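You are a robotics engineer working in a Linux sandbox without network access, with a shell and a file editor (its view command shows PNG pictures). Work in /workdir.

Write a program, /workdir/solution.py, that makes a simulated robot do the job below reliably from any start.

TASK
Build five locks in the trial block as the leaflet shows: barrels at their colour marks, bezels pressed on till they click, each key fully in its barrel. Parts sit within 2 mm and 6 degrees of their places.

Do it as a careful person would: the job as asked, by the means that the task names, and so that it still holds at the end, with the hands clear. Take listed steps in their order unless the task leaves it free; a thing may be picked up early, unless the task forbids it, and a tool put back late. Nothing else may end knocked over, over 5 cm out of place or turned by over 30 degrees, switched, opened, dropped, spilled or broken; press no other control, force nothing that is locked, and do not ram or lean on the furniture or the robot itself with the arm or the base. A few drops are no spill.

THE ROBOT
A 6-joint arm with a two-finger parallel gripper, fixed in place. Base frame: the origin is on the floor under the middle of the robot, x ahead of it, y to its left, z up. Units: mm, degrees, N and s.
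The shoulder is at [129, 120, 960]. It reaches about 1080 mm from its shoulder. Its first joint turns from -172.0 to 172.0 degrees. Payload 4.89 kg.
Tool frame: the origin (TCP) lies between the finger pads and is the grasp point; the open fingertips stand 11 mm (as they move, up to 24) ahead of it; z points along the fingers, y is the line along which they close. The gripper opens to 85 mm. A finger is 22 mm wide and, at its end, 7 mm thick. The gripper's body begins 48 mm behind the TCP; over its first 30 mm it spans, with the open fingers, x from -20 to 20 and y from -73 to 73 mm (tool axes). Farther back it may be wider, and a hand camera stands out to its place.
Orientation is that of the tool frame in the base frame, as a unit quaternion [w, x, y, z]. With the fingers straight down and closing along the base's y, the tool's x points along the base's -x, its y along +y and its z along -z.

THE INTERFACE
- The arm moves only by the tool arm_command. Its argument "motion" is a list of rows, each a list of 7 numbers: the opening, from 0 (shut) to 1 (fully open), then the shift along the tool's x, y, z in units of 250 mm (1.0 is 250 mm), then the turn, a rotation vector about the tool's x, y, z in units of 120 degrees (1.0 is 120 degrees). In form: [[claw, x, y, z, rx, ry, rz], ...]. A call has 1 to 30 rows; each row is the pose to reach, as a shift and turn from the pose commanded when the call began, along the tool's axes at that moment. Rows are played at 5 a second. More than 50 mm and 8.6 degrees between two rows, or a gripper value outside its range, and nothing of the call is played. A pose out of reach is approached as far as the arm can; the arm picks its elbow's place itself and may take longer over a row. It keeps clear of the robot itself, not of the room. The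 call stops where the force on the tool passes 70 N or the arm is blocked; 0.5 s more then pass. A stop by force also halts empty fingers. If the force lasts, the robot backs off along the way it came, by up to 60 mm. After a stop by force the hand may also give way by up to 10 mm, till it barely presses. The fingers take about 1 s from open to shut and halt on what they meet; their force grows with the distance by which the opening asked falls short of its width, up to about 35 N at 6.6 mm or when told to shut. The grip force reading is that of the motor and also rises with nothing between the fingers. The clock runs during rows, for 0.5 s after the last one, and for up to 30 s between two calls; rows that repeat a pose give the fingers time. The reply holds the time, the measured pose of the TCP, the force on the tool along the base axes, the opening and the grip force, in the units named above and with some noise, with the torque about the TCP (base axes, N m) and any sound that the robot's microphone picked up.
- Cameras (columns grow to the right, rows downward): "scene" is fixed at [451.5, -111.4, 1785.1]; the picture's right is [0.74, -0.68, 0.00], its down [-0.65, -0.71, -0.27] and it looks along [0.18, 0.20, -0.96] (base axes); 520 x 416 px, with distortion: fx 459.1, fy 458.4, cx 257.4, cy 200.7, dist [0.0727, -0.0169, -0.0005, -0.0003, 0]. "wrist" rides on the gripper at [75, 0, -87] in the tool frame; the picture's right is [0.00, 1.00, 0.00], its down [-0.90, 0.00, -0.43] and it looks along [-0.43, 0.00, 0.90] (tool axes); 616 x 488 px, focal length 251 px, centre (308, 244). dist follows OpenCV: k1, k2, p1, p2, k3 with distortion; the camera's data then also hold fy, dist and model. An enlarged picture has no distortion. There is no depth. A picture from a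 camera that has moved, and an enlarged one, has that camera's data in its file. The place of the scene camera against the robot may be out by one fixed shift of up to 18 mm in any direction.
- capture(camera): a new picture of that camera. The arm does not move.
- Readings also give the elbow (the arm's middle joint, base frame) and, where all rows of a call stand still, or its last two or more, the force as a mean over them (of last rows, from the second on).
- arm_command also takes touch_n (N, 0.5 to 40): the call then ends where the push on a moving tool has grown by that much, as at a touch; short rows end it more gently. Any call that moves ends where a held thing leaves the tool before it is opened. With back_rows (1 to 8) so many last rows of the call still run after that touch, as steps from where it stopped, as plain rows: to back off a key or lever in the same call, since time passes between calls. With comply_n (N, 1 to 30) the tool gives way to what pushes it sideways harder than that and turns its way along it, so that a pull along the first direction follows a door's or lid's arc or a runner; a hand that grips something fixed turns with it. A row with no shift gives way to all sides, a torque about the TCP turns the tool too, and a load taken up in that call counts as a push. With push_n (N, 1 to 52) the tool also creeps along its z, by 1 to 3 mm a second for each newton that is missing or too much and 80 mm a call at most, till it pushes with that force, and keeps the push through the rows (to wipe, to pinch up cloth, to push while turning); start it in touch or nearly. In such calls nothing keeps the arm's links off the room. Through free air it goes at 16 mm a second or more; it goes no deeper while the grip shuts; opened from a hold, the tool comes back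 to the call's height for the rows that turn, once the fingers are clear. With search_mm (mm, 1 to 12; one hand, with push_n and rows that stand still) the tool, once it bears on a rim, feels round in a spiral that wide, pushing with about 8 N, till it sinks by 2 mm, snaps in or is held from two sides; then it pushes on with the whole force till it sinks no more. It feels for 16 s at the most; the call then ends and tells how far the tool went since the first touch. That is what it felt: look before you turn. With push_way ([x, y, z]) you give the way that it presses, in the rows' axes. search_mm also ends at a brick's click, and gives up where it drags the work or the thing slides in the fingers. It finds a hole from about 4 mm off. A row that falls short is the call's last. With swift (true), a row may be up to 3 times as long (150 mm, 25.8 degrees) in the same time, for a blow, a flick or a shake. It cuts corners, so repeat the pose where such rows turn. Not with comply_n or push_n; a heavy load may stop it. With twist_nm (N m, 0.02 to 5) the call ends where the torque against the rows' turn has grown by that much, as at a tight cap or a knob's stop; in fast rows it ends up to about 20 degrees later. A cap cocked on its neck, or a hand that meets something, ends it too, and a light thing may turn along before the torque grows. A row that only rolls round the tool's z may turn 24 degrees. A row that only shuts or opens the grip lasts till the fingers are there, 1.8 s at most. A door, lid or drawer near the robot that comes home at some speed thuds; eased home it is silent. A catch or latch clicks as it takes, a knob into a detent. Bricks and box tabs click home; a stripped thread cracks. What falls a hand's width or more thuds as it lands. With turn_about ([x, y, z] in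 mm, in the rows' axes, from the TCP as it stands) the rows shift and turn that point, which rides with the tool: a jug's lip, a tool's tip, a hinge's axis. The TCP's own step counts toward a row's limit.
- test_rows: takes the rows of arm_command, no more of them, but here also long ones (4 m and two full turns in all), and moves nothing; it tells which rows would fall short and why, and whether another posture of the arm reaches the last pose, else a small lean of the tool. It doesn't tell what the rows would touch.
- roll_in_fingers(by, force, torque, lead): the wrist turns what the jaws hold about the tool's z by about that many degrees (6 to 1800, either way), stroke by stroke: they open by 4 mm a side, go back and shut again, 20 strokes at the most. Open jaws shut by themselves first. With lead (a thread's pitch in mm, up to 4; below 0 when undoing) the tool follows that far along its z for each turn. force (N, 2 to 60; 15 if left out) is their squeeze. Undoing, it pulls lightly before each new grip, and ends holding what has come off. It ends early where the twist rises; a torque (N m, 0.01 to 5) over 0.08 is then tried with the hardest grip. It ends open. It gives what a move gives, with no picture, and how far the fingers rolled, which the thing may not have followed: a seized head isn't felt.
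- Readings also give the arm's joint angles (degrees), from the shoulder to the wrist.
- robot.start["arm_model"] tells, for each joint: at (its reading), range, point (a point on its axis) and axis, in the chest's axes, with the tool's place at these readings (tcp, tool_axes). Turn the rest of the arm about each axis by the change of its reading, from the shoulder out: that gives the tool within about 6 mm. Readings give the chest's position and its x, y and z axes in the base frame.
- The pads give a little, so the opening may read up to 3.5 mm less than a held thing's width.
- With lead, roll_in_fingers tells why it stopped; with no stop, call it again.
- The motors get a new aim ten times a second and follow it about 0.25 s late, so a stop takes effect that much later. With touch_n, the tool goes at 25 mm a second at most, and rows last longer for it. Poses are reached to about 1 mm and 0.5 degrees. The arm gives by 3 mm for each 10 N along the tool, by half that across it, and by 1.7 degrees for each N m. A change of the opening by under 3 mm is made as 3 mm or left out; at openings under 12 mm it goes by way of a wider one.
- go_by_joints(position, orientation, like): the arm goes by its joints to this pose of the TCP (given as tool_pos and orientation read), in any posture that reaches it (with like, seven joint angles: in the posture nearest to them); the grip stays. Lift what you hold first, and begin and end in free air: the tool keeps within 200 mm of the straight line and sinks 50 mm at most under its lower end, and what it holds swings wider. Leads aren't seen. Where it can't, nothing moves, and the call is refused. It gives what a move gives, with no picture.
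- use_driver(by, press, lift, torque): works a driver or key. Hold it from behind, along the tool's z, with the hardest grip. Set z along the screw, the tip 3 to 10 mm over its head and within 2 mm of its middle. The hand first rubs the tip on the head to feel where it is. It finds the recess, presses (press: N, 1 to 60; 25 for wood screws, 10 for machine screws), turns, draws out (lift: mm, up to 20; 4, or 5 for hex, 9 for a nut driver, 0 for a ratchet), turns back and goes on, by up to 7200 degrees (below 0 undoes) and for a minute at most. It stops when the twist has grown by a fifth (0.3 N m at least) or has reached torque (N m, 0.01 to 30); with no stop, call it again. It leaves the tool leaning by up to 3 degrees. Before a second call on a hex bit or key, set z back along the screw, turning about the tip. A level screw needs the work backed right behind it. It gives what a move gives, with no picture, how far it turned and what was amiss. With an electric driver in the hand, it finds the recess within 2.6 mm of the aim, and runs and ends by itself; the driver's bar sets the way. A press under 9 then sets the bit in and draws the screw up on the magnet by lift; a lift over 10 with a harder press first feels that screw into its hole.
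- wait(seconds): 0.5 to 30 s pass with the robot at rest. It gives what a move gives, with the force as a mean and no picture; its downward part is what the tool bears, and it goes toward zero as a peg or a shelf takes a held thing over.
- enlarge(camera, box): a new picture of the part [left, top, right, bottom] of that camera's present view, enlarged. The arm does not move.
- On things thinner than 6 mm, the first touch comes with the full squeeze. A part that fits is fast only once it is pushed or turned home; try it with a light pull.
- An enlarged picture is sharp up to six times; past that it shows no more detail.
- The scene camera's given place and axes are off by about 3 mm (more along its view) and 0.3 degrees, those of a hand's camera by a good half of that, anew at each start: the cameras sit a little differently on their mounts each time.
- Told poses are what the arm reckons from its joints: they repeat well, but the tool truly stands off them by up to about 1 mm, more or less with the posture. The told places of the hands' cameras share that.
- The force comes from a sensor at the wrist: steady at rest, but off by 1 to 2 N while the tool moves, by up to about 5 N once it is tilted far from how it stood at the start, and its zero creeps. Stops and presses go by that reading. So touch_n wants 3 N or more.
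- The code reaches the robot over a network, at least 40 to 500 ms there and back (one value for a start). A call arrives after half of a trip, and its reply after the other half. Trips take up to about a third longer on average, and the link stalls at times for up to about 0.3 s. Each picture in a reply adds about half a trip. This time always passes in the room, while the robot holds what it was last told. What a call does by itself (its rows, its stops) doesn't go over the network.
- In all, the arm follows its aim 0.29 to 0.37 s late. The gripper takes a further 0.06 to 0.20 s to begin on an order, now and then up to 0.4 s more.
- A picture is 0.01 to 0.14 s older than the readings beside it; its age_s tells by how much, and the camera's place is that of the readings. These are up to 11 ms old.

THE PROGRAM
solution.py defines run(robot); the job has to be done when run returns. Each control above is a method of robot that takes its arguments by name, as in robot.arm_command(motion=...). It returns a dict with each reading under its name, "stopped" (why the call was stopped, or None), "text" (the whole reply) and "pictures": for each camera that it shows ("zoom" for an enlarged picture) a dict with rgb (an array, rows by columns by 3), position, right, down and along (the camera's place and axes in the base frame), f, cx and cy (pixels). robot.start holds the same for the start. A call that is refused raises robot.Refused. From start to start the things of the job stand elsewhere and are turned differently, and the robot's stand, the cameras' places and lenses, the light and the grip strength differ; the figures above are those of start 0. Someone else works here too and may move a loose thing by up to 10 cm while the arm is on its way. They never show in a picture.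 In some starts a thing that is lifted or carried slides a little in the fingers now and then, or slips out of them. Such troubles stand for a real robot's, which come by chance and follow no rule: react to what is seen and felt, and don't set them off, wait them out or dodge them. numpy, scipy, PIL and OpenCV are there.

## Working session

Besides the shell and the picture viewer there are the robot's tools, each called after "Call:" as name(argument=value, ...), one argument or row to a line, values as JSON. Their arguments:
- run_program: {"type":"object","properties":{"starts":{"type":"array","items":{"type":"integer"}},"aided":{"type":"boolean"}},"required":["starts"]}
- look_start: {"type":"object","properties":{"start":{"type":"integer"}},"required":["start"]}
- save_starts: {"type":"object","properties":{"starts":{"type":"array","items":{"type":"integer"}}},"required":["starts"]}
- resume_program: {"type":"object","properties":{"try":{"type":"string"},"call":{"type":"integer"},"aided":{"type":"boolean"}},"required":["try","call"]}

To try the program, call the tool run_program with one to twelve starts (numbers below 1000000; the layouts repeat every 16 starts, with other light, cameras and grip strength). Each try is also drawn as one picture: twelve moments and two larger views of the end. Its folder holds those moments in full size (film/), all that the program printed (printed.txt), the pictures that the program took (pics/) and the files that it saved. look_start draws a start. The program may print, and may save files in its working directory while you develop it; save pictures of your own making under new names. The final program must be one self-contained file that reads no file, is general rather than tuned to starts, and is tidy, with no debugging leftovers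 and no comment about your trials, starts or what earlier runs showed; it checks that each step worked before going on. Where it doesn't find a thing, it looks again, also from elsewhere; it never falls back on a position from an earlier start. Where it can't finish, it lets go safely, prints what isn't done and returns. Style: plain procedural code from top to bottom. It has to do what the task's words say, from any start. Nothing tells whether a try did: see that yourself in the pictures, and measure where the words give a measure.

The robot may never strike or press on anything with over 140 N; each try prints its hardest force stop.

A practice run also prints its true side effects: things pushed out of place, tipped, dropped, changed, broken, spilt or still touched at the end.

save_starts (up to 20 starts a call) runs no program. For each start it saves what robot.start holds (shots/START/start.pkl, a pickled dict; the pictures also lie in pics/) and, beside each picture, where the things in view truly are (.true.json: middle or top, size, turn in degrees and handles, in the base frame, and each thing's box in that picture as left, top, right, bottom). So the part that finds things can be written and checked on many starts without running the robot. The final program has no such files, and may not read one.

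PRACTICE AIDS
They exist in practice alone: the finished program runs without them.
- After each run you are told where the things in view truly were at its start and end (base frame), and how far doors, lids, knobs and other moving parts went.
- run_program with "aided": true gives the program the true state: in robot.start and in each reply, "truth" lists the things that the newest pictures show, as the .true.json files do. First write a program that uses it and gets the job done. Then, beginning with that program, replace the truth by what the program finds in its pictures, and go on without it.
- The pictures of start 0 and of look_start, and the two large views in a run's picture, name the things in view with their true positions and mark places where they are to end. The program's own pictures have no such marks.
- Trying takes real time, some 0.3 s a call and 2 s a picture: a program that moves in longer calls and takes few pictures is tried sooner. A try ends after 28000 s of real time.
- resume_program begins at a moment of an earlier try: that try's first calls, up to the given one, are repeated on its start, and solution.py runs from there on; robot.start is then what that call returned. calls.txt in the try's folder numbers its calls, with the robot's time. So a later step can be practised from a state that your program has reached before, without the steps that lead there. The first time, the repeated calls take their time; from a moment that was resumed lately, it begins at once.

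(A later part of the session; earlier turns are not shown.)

```bash
cd /workdir && ls -la . src dev runs && wc -l src/*.py
```

```text
.:
total 64
drwxr-xr-x  8 agent agent  4096 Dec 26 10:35 .
drwxr-xr-x 22 root  root   4096 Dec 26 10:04 ..
drwxr-xr-x  2 agent agent  4096 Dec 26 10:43 dev
drwxr-xr-x  2 agent agent  4096 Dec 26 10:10 pics
drwxr-xr-x 16 agent agent  4096 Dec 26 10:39 runs
drwxr-xr-x 18 agent agent  4096 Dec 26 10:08 shots
-rw-r--r--  1 agent agent 25317 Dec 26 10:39 solution.py
drwxr-xr-x  2 agent agent  4096 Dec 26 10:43 src
drwxr-xr-x  3 agent agent  4096 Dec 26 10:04 start0

dev:
total 68
drwxr-xr-x 2 agent agent 4096 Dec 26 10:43 .
drwxr-xr-x 8 agent agent 4096 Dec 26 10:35 ..
-rw-r--r-- 1 agent agent 1894 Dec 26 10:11 base.py
-rw-r--r-- 1 agent agent 1625 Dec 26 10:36 lib.py
-rw-r--r-- 1 agent agent  176 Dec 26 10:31 m0.npy
-rw-r--r-- 1 agent agent 1570 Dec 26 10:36 main_data.py
-rw-r--r-- 1 agent agent  426 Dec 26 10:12 mont.py
-rw-r--r-- 1 agent agent 1775 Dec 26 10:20 t1.py
-rw-r--r-- 1 agent agent  298 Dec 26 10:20 t2.py
-rw-r--r-- 1 agent agent 2786 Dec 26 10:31 t3.py
-rw-r--r-- 1 agent agent  847 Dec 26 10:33 t4.py
-rw-r--r-- 1 agent agent  469 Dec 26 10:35 t5.py
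-rw-r--r-- 1 agent agent  468 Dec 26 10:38 t6.py
-rw-r--r-- 1 agent agent  410 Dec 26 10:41 t7.py
-rw-r--r-- 1 agent agent 1210 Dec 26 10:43 t8.py
-rw-r--r-- 1 agent agent 4382 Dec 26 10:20 v0.py

runs:
total 64
drwxr-xr-x 16 agent agent 4096 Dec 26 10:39 .
drwxr-xr-x  8 agent agent 4096 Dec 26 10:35 ..
drwxr-xr-x  4 agent agent 4096 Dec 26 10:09 002_start0
drwxr-xr-x  4 agent agent 4096 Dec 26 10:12 003_start0
drwxr-xr-x  4 agent agent 4096 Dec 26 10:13 004_start0
drwxr-xr-x  4 agent agent 4096 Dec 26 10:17 005_start0
drwxr-xr-x  4 agent agent 4096 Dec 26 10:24 006_start0
drwxr-xr-x  4 agent agent 4096 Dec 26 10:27 007_start0
drwxr-xr-x  4 agent agent 4096 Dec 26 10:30 008_start0
drwxr-xr-x  4 agent agent 4096 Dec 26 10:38 009_start0
drwxr-xr-x  4 agent agent 4096 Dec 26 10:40 010_start17
drwxr-xr-x  4 agent agent 4096 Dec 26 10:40 010_start19
drwxr-xr-x  4 agent agent 4096 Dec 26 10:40 010_start25
drwxr-xr-x  4 agent agent 4096 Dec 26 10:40 010_start26
drwxr-xr-x  4 agent agent 4096 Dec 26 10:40 010_start29
drwxr-xr-x  4 agent agent 4096 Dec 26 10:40 010_start30

src:
total 52
drwxr-xr-x 2 agent agent  4096 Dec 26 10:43 .
drwxr-xr-x 8 agent agent  4096 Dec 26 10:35 ..
-rw-r--r-- 1 agent agent  2450 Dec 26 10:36 a_head.py
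-rw-r--r-- 1 agent agent  8163 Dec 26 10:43 b_shapes.py
-rw-r--r-- 1 agent agent  8269 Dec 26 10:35 c_fit.py
-rw-r--r-- 1 agent agent  3506 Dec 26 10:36 c_motion.py
-rw-r--r-- 1 agent agent  2991 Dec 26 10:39 d_marks.py
-rw-r--r-- 1 agent agent 10796 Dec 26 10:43 e_search.py
   93 src/a_head.py
  160 src/b_shapes.py
  162 src/c_fit.py
   84 src/c_motion.py
   56 src/d_marks.py
  206 src/e_search.py
  761 total
```

```bash
cd /workdir && cat src/a_head.py src/b_shapes.py src/c_fit.py
```

```text
"""Builds five locks in the trial block: housings, barrels, bezels, then keys.

Things are found by fitting the edges of their known shapes to pictures of the
wrist camera. Poses are 4 x 4 matrices in the base frame, in mm and degrees. A
part's frame has its origin in the middle of its top, z up and x along its
grooves, slot or blade.
"""
import itertools

import cv2
import numpy as np
from scipy import ndimage
from scipy.spatial.transform import Rotation

X, Y, Z = np.eye(3)
HUES = {"red": 0.0, "yellow": 50.0, "green": 132.0, "blue": 223.0}
COLOURS = (*HUES, "white")

CAMERA_AT = np.array([75.0, 0.0, -87.4])
CAMERA_AXES = np.array([[0, 1, 0], [-0.90358, 0, -0.42842], [-0.42842, 0, 0.90358]])
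FULL_OPENING = 85.0

PITCH = 56.0            # from socket to socket
MARK_AHEAD = 32.2       # from a socket to its colour mark
PLATE_TOP = 14.0        # heights over the table
SOCKET_TOP = 34.0


class Trouble(Exception):
    """A step cannot be done."""


# ---------------------------------------------------------------- geometry

def unit(v):
    return v / np.maximum(np.linalg.norm(v, axis=-1, keepdims=True), 1e-9)


def frame(axes=np.eye(3), origin=(0, 0, 0)):
    pose = np.eye(4)
    pose[:3, :3], pose[:3, 3] = axes, origin
    return pose


def shift(v):
    return frame(origin=v)


def turn(v):
    return frame(Rotation.from_rotvec(np.asarray(v, float), degrees=True).as_matrix())


def inverse(pose):
    return frame(pose[:3, :3].T, -pose[:3, 3] @ pose[:3, :3])


def apply(pose, points):
    return np.asarray(points, float) @ pose[:3, :3].T + pose[:3, 3]


def turn_of(pose):
    return Rotation.from_matrix(pose[:3, :3]).as_rotvec(degrees=True)


def angle(a, b):
    return np.degrees(np.arccos(np.clip(unit(a) @ unit(b), -1, 1)))


def heading(v):
    return np.degrees(np.arctan2(v[1], v[0]))


def wrapped(degrees, period=360.0):
    return (degrees + period / 2) % period - period / 2


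def lattice(*ticks):
    return np.stack(np.meshgrid(*ticks, indexing="ij"), -1).reshape(-1, len(ticks))


def span(reach, step):
    return np.arange(-np.round(reach / step), np.round(reach / step) + 1) * step


def hand_down(origin, yaw=0.0):
    """The tool with its fingers down; at yaw 0 the camera is on the robot's side."""
    return shift(origin) @ turn(yaw * Z) @ turn(180 * Y)


def fingertip(opening):
    """How far the fingertips stand ahead of the TCP."""
    return np.sqrt(57.15 ** 2 - (opening / 2 - 5) ** 2) - 32.9


# ---------------------------------------------------------------- shapes
# An edge sample is a row: point, tangent, the normals of the two faces that
# meet there, and whether they meet in a crease. A solid is a tube (inner and
# outer radius, bottom, top) or a box (middle, half sizes).

def edge_rows(points, tangents, first, second, crease):
    columns = np.broadcast_arrays(points, tangents, first, second)
    return np.column_stack([*columns, np.full(len(points), float(crease))])


def line(a, b, first=Z, second=Z, crease=True, step=1.0):
    a, b = np.asarray(a, float), np.asarray(b, float)
    count = max(1, int(np.linalg.norm(b - a) / step))
    points = a + np.outer((np.arange(count) + 0.5) / count, b - a)
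    return edge_rows(points, unit(b - a), first, second, crease)


def outline(corners, z, normal=Z):
    ends = [(*c, z) for c in corners]
    return np.vstack([line(a, b, normal, normal) for a, b in zip(ends, ends[1:] + ends[:1])])


def turned(profile, creases):
    """Edges of a body of revolution; its profile (r, z) runs out over the top and down."""
    profile = np.array(profile, float)
    normals = unit(np.diff(profile, axis=0)[:, ::-1] * [-1, 1])
    rows = []
    for i, (r, z) in enumerate(profile[1:-1], 1):
        a = np.linspace(0, 2 * np.pi, int(2 * np.pi * r), endpoint=False)
        out = np.column_stack([np.cos(a), np.sin(a), 0 * a])
        faces = [n[0] * out + n[1] * Z for n in normals[i - 1:i + 1]]
        rows.append(edge_rows(r * out + z * Z, np.cross(Z, out), *faces, i in creases))
    for (r, top), (r_next, foot), normal in zip(profile, profile[1:], normals):
        if r == r_next and normal[0] > 0 and top - foot > 2:
            for a in np.arange(0, 360, 10):
                out, left, right = (turn((a + d) * Z)[:3, 0] for d in (0, -5, 5))
                rows.append(line(r * out + top * Z, r * out + foot * Z, left, right, False))
    return np.vstack(rows)


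def slab(corners, half, rounding=0.0, step=1.0):
    """Edges of a plate with an outline (x, z), clockwise, that reaches from y = -half to half."""
    corners = np.insert(np.array(corners, float), 1, 0, axis=1)
    ahead = np.roll(corners, -1, axis=0)
    normals = unit(np.cross(ahead - corners, Y))
    rows = []
    for a, b, normal, before in zip(corners, ahead, normals, np.roll(normals, 1, axis=0)):
        for side in (Y, -Y):
            inset = half * side - 0.25 * rounding * (side + normal)
            rows.append(line(a + inset, b + inset, normal, side, step=step))
        flat = (half - rounding) * Y
        rows.append(line(a - flat, a + flat, before, normal, not rounding, step))
    return np.vstack(rows)


def box(x0, x1, y0, y1, z0, z1):
    low, high = np.array([x0, y0, z0], float), np.array([x1, y1, z1], float)
    return (low + high) / 2, np.abs(high - low) / 2


def shape(edges, tubes=(), boxes=(), **facts):
    return dict(edges=np.vstack(edges), tubes=list(tubes), boxes=list(boxes), **facts)


def distance(form, pose, points):
    """Signed distance of points from the solids of a shape."""
    local = (points - pose[:3, 3]) @ pose[:3, :3]
    least = np.full(local.shape[:-1], np.inf)
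    r = np.hypot(local[..., 0], local[..., 1])
    gaps = [np.abs(local - middle) - half for middle, half in form["boxes"]]
    gaps += [np.stack([np.maximum(r - outer, inner - r if inner else -np.inf),
                       np.maximum(local[..., 2] - top, foot - local[..., 2])], -1)
             for inner, outer, foot, top in form["tubes"]]
    for gap in gaps:
        outside = np.sqrt((np.maximum(gap, 0) ** 2).sum(-1))
        least = np.minimum(least, outside + np.minimum(gap.max(-1), 0))
    return least


def mirrored(half):
    """A whole outline from its half with x > 0."""
    return list(half) + [(-x, v) for x, v in reversed(half)]


def fingers(opening):
    """The sides of the fingers that face the wrist camera, in the tool frame."""
    tip, rows, boxes = fingertip(opening), [], []
    for side in (1, -1):
        pad, strip, back, link = side * (opening / 2 + np.array([0, 1.6, 6.6, 12.5]))
        near, far = tip - 38.05, tip - 4.25
        rows += [line((11, y, near), (11, y, far), X, X) for y in (strip, back)]
        rows += [line((11, strip, z), (11, back, z), X, X, step=0.4) for z in (near, far)]
        boxes += [box(-11.5, 11.5, pad - 0.8 * side, back, -60, tip - 3),
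                  box(-13, 9, back, link + 3 * side, -60, tip - 8)]
    return shape(rows, boxes=boxes)


def ring(r, z, normal=None, middle=(0, 0), count=12):
    """Samples on a circle, facing along `normal`, else outward."""
    a = np.linspace(0, 2 * np.pi, count, endpoint=False)
    out = np.column_stack([np.cos(a), np.sin(a), 0 * a])
    facing = out if normal is None else normal
    return edge_rows(r * out + (*middle, z), np.cross(Z, out), facing, facing, True)


def stepped(steps, holes=()):
    """A fixture of boxes (x0, x1, half length, top) with rows of five holes (x, radius, top)."""
    rows = [outline([(x0, -y), (x1, -y), (x1, y), (x0, y)], top)[::3] for x0, x1, y, top in steps]
    holes = [(x, y, r, top) for x, r, top in holes for y in span(100, 50)]
    rows += [ring(r, top, Z, (x, y), 16) for x, y, r, top in holes]
    return shape(rows, boxes=[box(x0, x1, -y, y, 0, top) for x0, x1, y, top in steps], holes=holes)


BORE_ARC = [(6.5 * np.cos(a), 6.5 * np.sin(a)) for a in np.radians(np.linspace(34, 90, 7))]
BORE_HALF = mirrored([(8.2, 3.65), *BORE_ARC[:-1]])
BORE = BORE_HALF + [(-x, -y) for x, y in BORE_HALF]
SLOT = [(3.85, 1.25), (-3.85, 1.25), (-3.85, -1.25), (3.85, -1.25)]
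KEY_HEAD = mirrored([(8.6, 0), (10.7, -0.8), (11.6, -3), (12.5, -17.6), (8.5, -23)])
KEY_BLADE = mirrored([(5.1, -23), (5.1, -27), (3.5, -27), (3.5, -34), (2.4, -41.5),
                      (3.5, -45), (2.4, -52.6), (0.2, -56.3)])
KEY_EYE = mirrored([(4.1, -2.4), (4.1, -5.6)])

PLATE = stepped([(-52, 28, 150, PLATE_TOP)])
HOLED_TRAY = stepped([(-60, 60, 125, 8), (21, 55, 120, 18), (-44, -20, 120, 22)],
                     holes=[(38, 10, 18), (-32, 6.6, 22)])
KEY_TRAY = stepped([(-60, 60, 125, 8), (26, 50, 118, 30)])
KEY_ROW = (38.0, 64.4)   # x and height of the keys' tops in their tray

SOCKET = shape(
    [turned([(0, -13.5), (5.7, -13.5), (9.93, -13.5), (9.93, -1.5), (11.33, 0), (14, 0),
             (15, -1), (15, -20), (0, -20)], creases=(1, 3, 4, 5, 6))],
    tubes=[(9.93, 15, -20, -1), (11.33, 14, -2, 0)], name="socket")
HOUSING = shape(
    [turned([(0, 0), (10.95, 0), (11.5, -0.55), (11.5, -2), (9.5, -2), (9.5, -23.2),
             (8.8, -24), (0, -24)], creases=(1, 2, 3, 6)),
     outline(BORE, 0), outline(BORE, -24, -Z)],
    tubes=[(0, 11.5, -2, -0.4), (0, 9.5, -23.6, 0)], name="housing", length=24.0, radius=11.5,
    skin=np.vstack([ring(9.6, 0, Z, count=24), ring(9.5, -12), ring(8.3, -24, -Z)]))
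BARREL = shape(
    [turned([(0, 0), (6.9, 0), (7.5, -0.6), (7.5, -4), (6.2, -4), (6.2, -28.2), (5.4, -29),
             (4, -29), (4, -30.6), (3.5, -30.6), (3.5, -33), (0, -33)], creases=(3, 4)),
     outline(SLOT, 0)],
    tubes=[(0, 7.5, -4, -0.4), (0, 6.2, -28.6, 0), (0, 3.5, -33, 0)], name="barrel", length=33.0,
    radius=7.5, skin=np.vstack([ring(5.4, 0, Z, count=24), ring(7.5, -2.2, count=24)]))
BEZEL = shape(
    [turned([(6.2, -1.5), (6.2, 0), (10, -0.2), (12.6, -0.9), (14, -2.2), (14, -9), (12, -9),
             (12, -5), (8, -5), (8, -1.5)], creases=(1, 4, 5, 6, 8))],
    tubes=[(12, 14, -9, -2), (8, 12.6, -5, -0.8), (6.2, 10, -1.5, -0.1)], name="bezel", length=9.0,
    radius=14.0, skin=np.vstack([ring(8.5, 0, Z, count=24), ring(14, -5), ring(10, -5, -Z)]))
KEY = shape(
    [slab(KEY_HEAD, 3, rounding=1.0), slab(KEY_BLADE, 1)]
    + [line((a[0], y, a[1]), (b[0], y, b[1]), y / 3 * Y, y / 3 * Y)
       for a, b in zip(KEY_EYE, KEY_EYE[1:] + KEY_EYE[:1]) for y in (3, -3)],
    boxes=[box(-11.4, 11.4, -2.8, 2.8, -19, -0.8), box(-8.5, 8.5, -2.8, 2.8, -22.8, -0.2),
           box(-2.4, 2.4, -1, 1, -53, -22)], name="key", length=56.4, radius=12.5,
    skin=np.vstack([line((-8, 0, 0), (8, 0, 0))]
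                   + [line((-8, y, -12), (8, y, -12), y / 3 * Y, y / 3 * Y) for y in (3, -3)]))
PARTS = (HOUSING, BARREL, BEZEL, KEY)


# ---------------------------------------------------------------- pictures and edge fitting

def view_of(picture, position=None):
    """A picture with its camera's data."""
    u, _, vt = np.linalg.svd([picture["right"], picture["down"], picture["along"]])
    rgb = np.asarray(picture["rgb"], np.uint8)
    return dict(rgb=rgb, axes=u @ vt, f=float(picture["f"]), fields={}, hiders=[],
                at=np.array(picture["position"] if position is None else position, float),
                centre=np.array([picture["cx"], picture["cy"]]) - 0.5)


def project(view, points):
    local = (points - view["at"]) @ view["axes"].T
    return view["f"] * local[..., :2] / np.maximum(local[..., 2:], 1) + view["centre"]


def on_level(view, pixels, z):
    """Where the rays of some pixels meet the height z."""
    flat = (np.asarray(pixels) - view["centre"]) / view["f"]
    rays = flat @ view["axes"][:2] + view["axes"][2]
    return view["at"] + rays * (z - view["at"][2]) / np.minimum(rays[..., 2:], -1e-3)


def in_picture(view, pixels, margin=3):
    return ((pixels > margin) & (pixels < np.array(view["rgb"].shape[1::-1]) - 1 - margin)).all(-1)


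def mm_per_pixel(view, point):
    return max((point - view["at"]) @ view["axes"][2], 1) / view["f"]


def sample(image, pixels):
    """Values of an image at a table of pixels."""
    values = cv2.remap(image, pixels.astype(np.float32), None, cv2.INTER_LINEAR)
    return values.reshape(*pixels.shape[:2], -1)


def toned(view):
    """The picture, smoothed, on a scale on which dark and light edges weigh alike."""
    if "toned" not in view["fields"]:
        tones = 16 * np.sqrt(view["rgb"].astype(np.float32) + 8)
        view["fields"]["toned"] = cv2.GaussianBlur(tones, (0, 0), 0.8)
    return view["fields"]["toned"]


def edge_field(view, shrink, blur):
    """Edge directions as doubled angles, of length 1 on a clear edge."""
    if (shrink, blur) not in view["fields"]:
        small = cv2.resize(toned(view), None, fx=1 / shrink, fy=1 / shrink, interpolation=cv2.INTER_AREA)
        gx, gy = (cv2.Sobel(small, -1, *d) / 8 for d in ((1, 0), (0, 1)))
        xx, yy, xy = (gx * gx).sum(2), (gy * gy).sum(2), (gx * gy).sum(2)
        field = np.dstack([xx - yy, 2 * xy]) / (xx + yy + 14)[..., None]
        view["fields"][shrink, blur] = cv2.GaussianBlur(field, (0, 0), blur) if blur else field
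    return view["fields"][shrink, blur]


SIGHT_STEPS = np.array([0.7, 1.3, 2, 3, 4.5, 6, 8, 10, 13, 16, 20, 25, 31, 38, 46, 55])


def seen_edges(view, form, pose, others=(), most=None):
    """Points and tangents, in the shape's frame, of the edges that this view shows."""
    rows = form["edges"]
    sight = apply(inverse(pose), view["at"]) - rows[:, :3]
    first, second = (sight * rows[:, 6:9]).sum(1) > 0, (sight * rows[:, 9:12]).sum(1) > 0
    rows = rows[(first != second) | (first & (rows[:, 12] > 0))]
    if most:
        rows = rows[np.linspace(0, len(rows) - 1, min(len(rows), most)).astype(int)]
    points = apply(pose, rows[:, :3])
    rays = points[:, None] + SIGHT_STEPS[:, None] * unit(view["at"] - points)[:, None]
    clear = np.ones(len(rows), bool)
    for other, place in [(form, pose), *others, *view["hiders"]]:
        if np.linalg.norm(place[:3, 3] - pose[:3, 3]) < 130:
            clear &= (distance(other, place, rays) > -0.15).all(1)
    return rows[clear, :3], rows[clear, 3:6]


def scan(view, form, pose, offsets, grain, blur=0.0, others=(), most=None):
    """How well the edges match with the shape shifted by each offset, and which share is in view."""
    points, tangents = seen_edges(view, form, pose, others, most)
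    if len(points) < 8:
        return np.zeros(len(offsets)), np.zeros(len(offsets))
    points = apply(pose, points)
    shrink = max(1, int(round(grain / mm_per_pixel(view, pose[:3, 3]))))
    way = unit(project(view, points + 0.05 * tangents @ pose[:3, :3].T) - project(view, points))
    wanted = np.column_stack([way[:, 1] ** 2 - way[:, 0] ** 2, -2 * way[:, 0] * way[:, 1]])
    lens = np.vstack([view["f"] * view["axes"][:2] + np.outer(view["centre"] + 0.5, view["axes"][2]),
                      shrink * view["axes"][2]])
    here = ((points - view["at"]) @ lens.T).astype(np.float32)
    moved = (offsets @ lens.T).astype(np.float32)
    depth = moved[:, 2:] + here[:, 2]
    u, v = ((moved[:, k:k + 1] + here[:, k]) / depth - 0.5 for k in (0, 1))
    field = edge_field(view, shrink, blur)
    inside = ((u > 0) & (v > 0) & (u < field.shape[1] - 1) & (v < field.shape[0] - 1)).mean(1)
    found = cv2.remap(field, u, v, cv2.INTER_LINEAR).reshape(len(offsets), -1)
    return found @ wanted.astype(np.float32).ravel() / len(points), inside


def match(views, form, pose, offsets=np.zeros((1, 3)), grain=0.25, least=0.6, **options):
    """The mean edge match over the views; where under `least` views show the shape it fades."""
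    scores, shares = np.sum([scan(v, form, pose, offsets, grain, **options) for v in views], axis=0)
    return scores / np.maximum(shares, least)


def nearest_edges(view, pixels, normals, reach):
    """For each pixel the offset along its normal to the best edge within reach, and its weight."""
    steps = span(reach + 1.5, 0.5 if reach < 6 else 1.0)
    across = normals[:, ::-1] * [1, -1]
    lines = pixels[:, None] + steps[:, None] * normals[:, None]
    tones = sum(sample(toned(view), lines + k * across[:, None]) for k in (-1.5, 0, 1.5)) / 3
    slope = np.linalg.norm(tones[:, 4:] - tones[:, :-4], axis=2) / (steps[4] - steps[0])
    before, middle, after = slope[:, :-2], slope[:, 1:-1], slope[:, 2:]
    steps = steps[3:-3]
    merit = ((middle >= before) & (middle > after)) * middle / (middle + 8) * np.exp(-(steps / reach) ** 2)
    best = np.arange(len(pixels)), merit.argmax(1)
    a, b, c = before[best], middle[best], after[best]
    fine = np.clip(0.5 * (a - c) / np.minimum(a - 2 * b + c, -1e-6), -0.5, 0.5)
    weight = (merit[best] > 0) * in_picture(view, pixels, reach + 2) * b ** 2 / (b ** 2 + 16)
    return steps[best[1]] + fine * (steps[1] - steps[0]), weight


FREE = (20, 20, 20, 30, 30, 30)
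UPRIGHT = (20, 20, 20, 0.01, 0.01, 30)
SHIFT_ONLY = (20, 20, 20, 0.01, 0.01, 0.01)


def fit(views, form, pose, reaches, leeway=FREE, others=(), expected=None):
    """Moves a pose till the shape's edges lie on the pictures' edges.

    reaches: how far (mm) edges are looked for in each round. leeway: how far the pose may
    stray from the expected one, along and about the base axes (or as a 6 x 6 stiffness).
    """
    expected = pose if expected is None else expected
    prior = np.asarray(leeway, float) if np.ndim(leeway) == 2 else np.diag(1 / np.square(leeway))
    for reach in reaches:
        slopes, gaps, weights, widths = [np.zeros((0, 6))], [[]], [[]], [[]]
        for view in views:
            points, tangents = seen_edges(view, form, pose, others)
            if len(points) < 8:
                continue
            points = apply(pose, points)
            pixels = project(view, points)
            way = project(view, points + 0.05 * tangents @ pose[:3, :3].T) - pixels
            normals = unit(way)[:, ::-1] * [1, -1]
            pixel_reach = max(1.6, reach / mm_per_pixel(view, pose[:3, 3]))
            gap, weight = nearest_edges(view, pixels, normals, pixel_reach)
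            slope = np.column_stack([((project(view, points + 0.01 * d) - pixels) * normals).sum(1) / 0.01
                                     for d in (X, Y, Z)])
            slopes.append(np.hstack([slope, np.radians(np.cross(points - pose[:3, 3], slope))]))
            gaps.append(gap)
            weights.append(weight)
            widths.append(np.full(len(gap), pixel_reach / 2.5))
        slopes, gaps, weights, widths = (np.concatenate(a) for a in (slopes, gaps, weights, widths))
        strayed = np.r_[pose[:3, 3] - expected[:3, 3], turn_of(pose @ inverse(expected))]
        step = np.zeros(6)
        for _ in range(4):
            w = weights / (1 + ((gaps - slopes @ step) / widths) ** 2) / (1 + widths ** 2) / 3
            step = np.linalg.solve(slopes.T @ (slopes * w[:, None]) + prior,
                                   slopes.T @ (w * gaps) - prior @ strayed)
        pose = frame(turn(step[3:])[:3, :3] @ pose[:3, :3], pose[:3, 3] + step[:3])
    return pose
```

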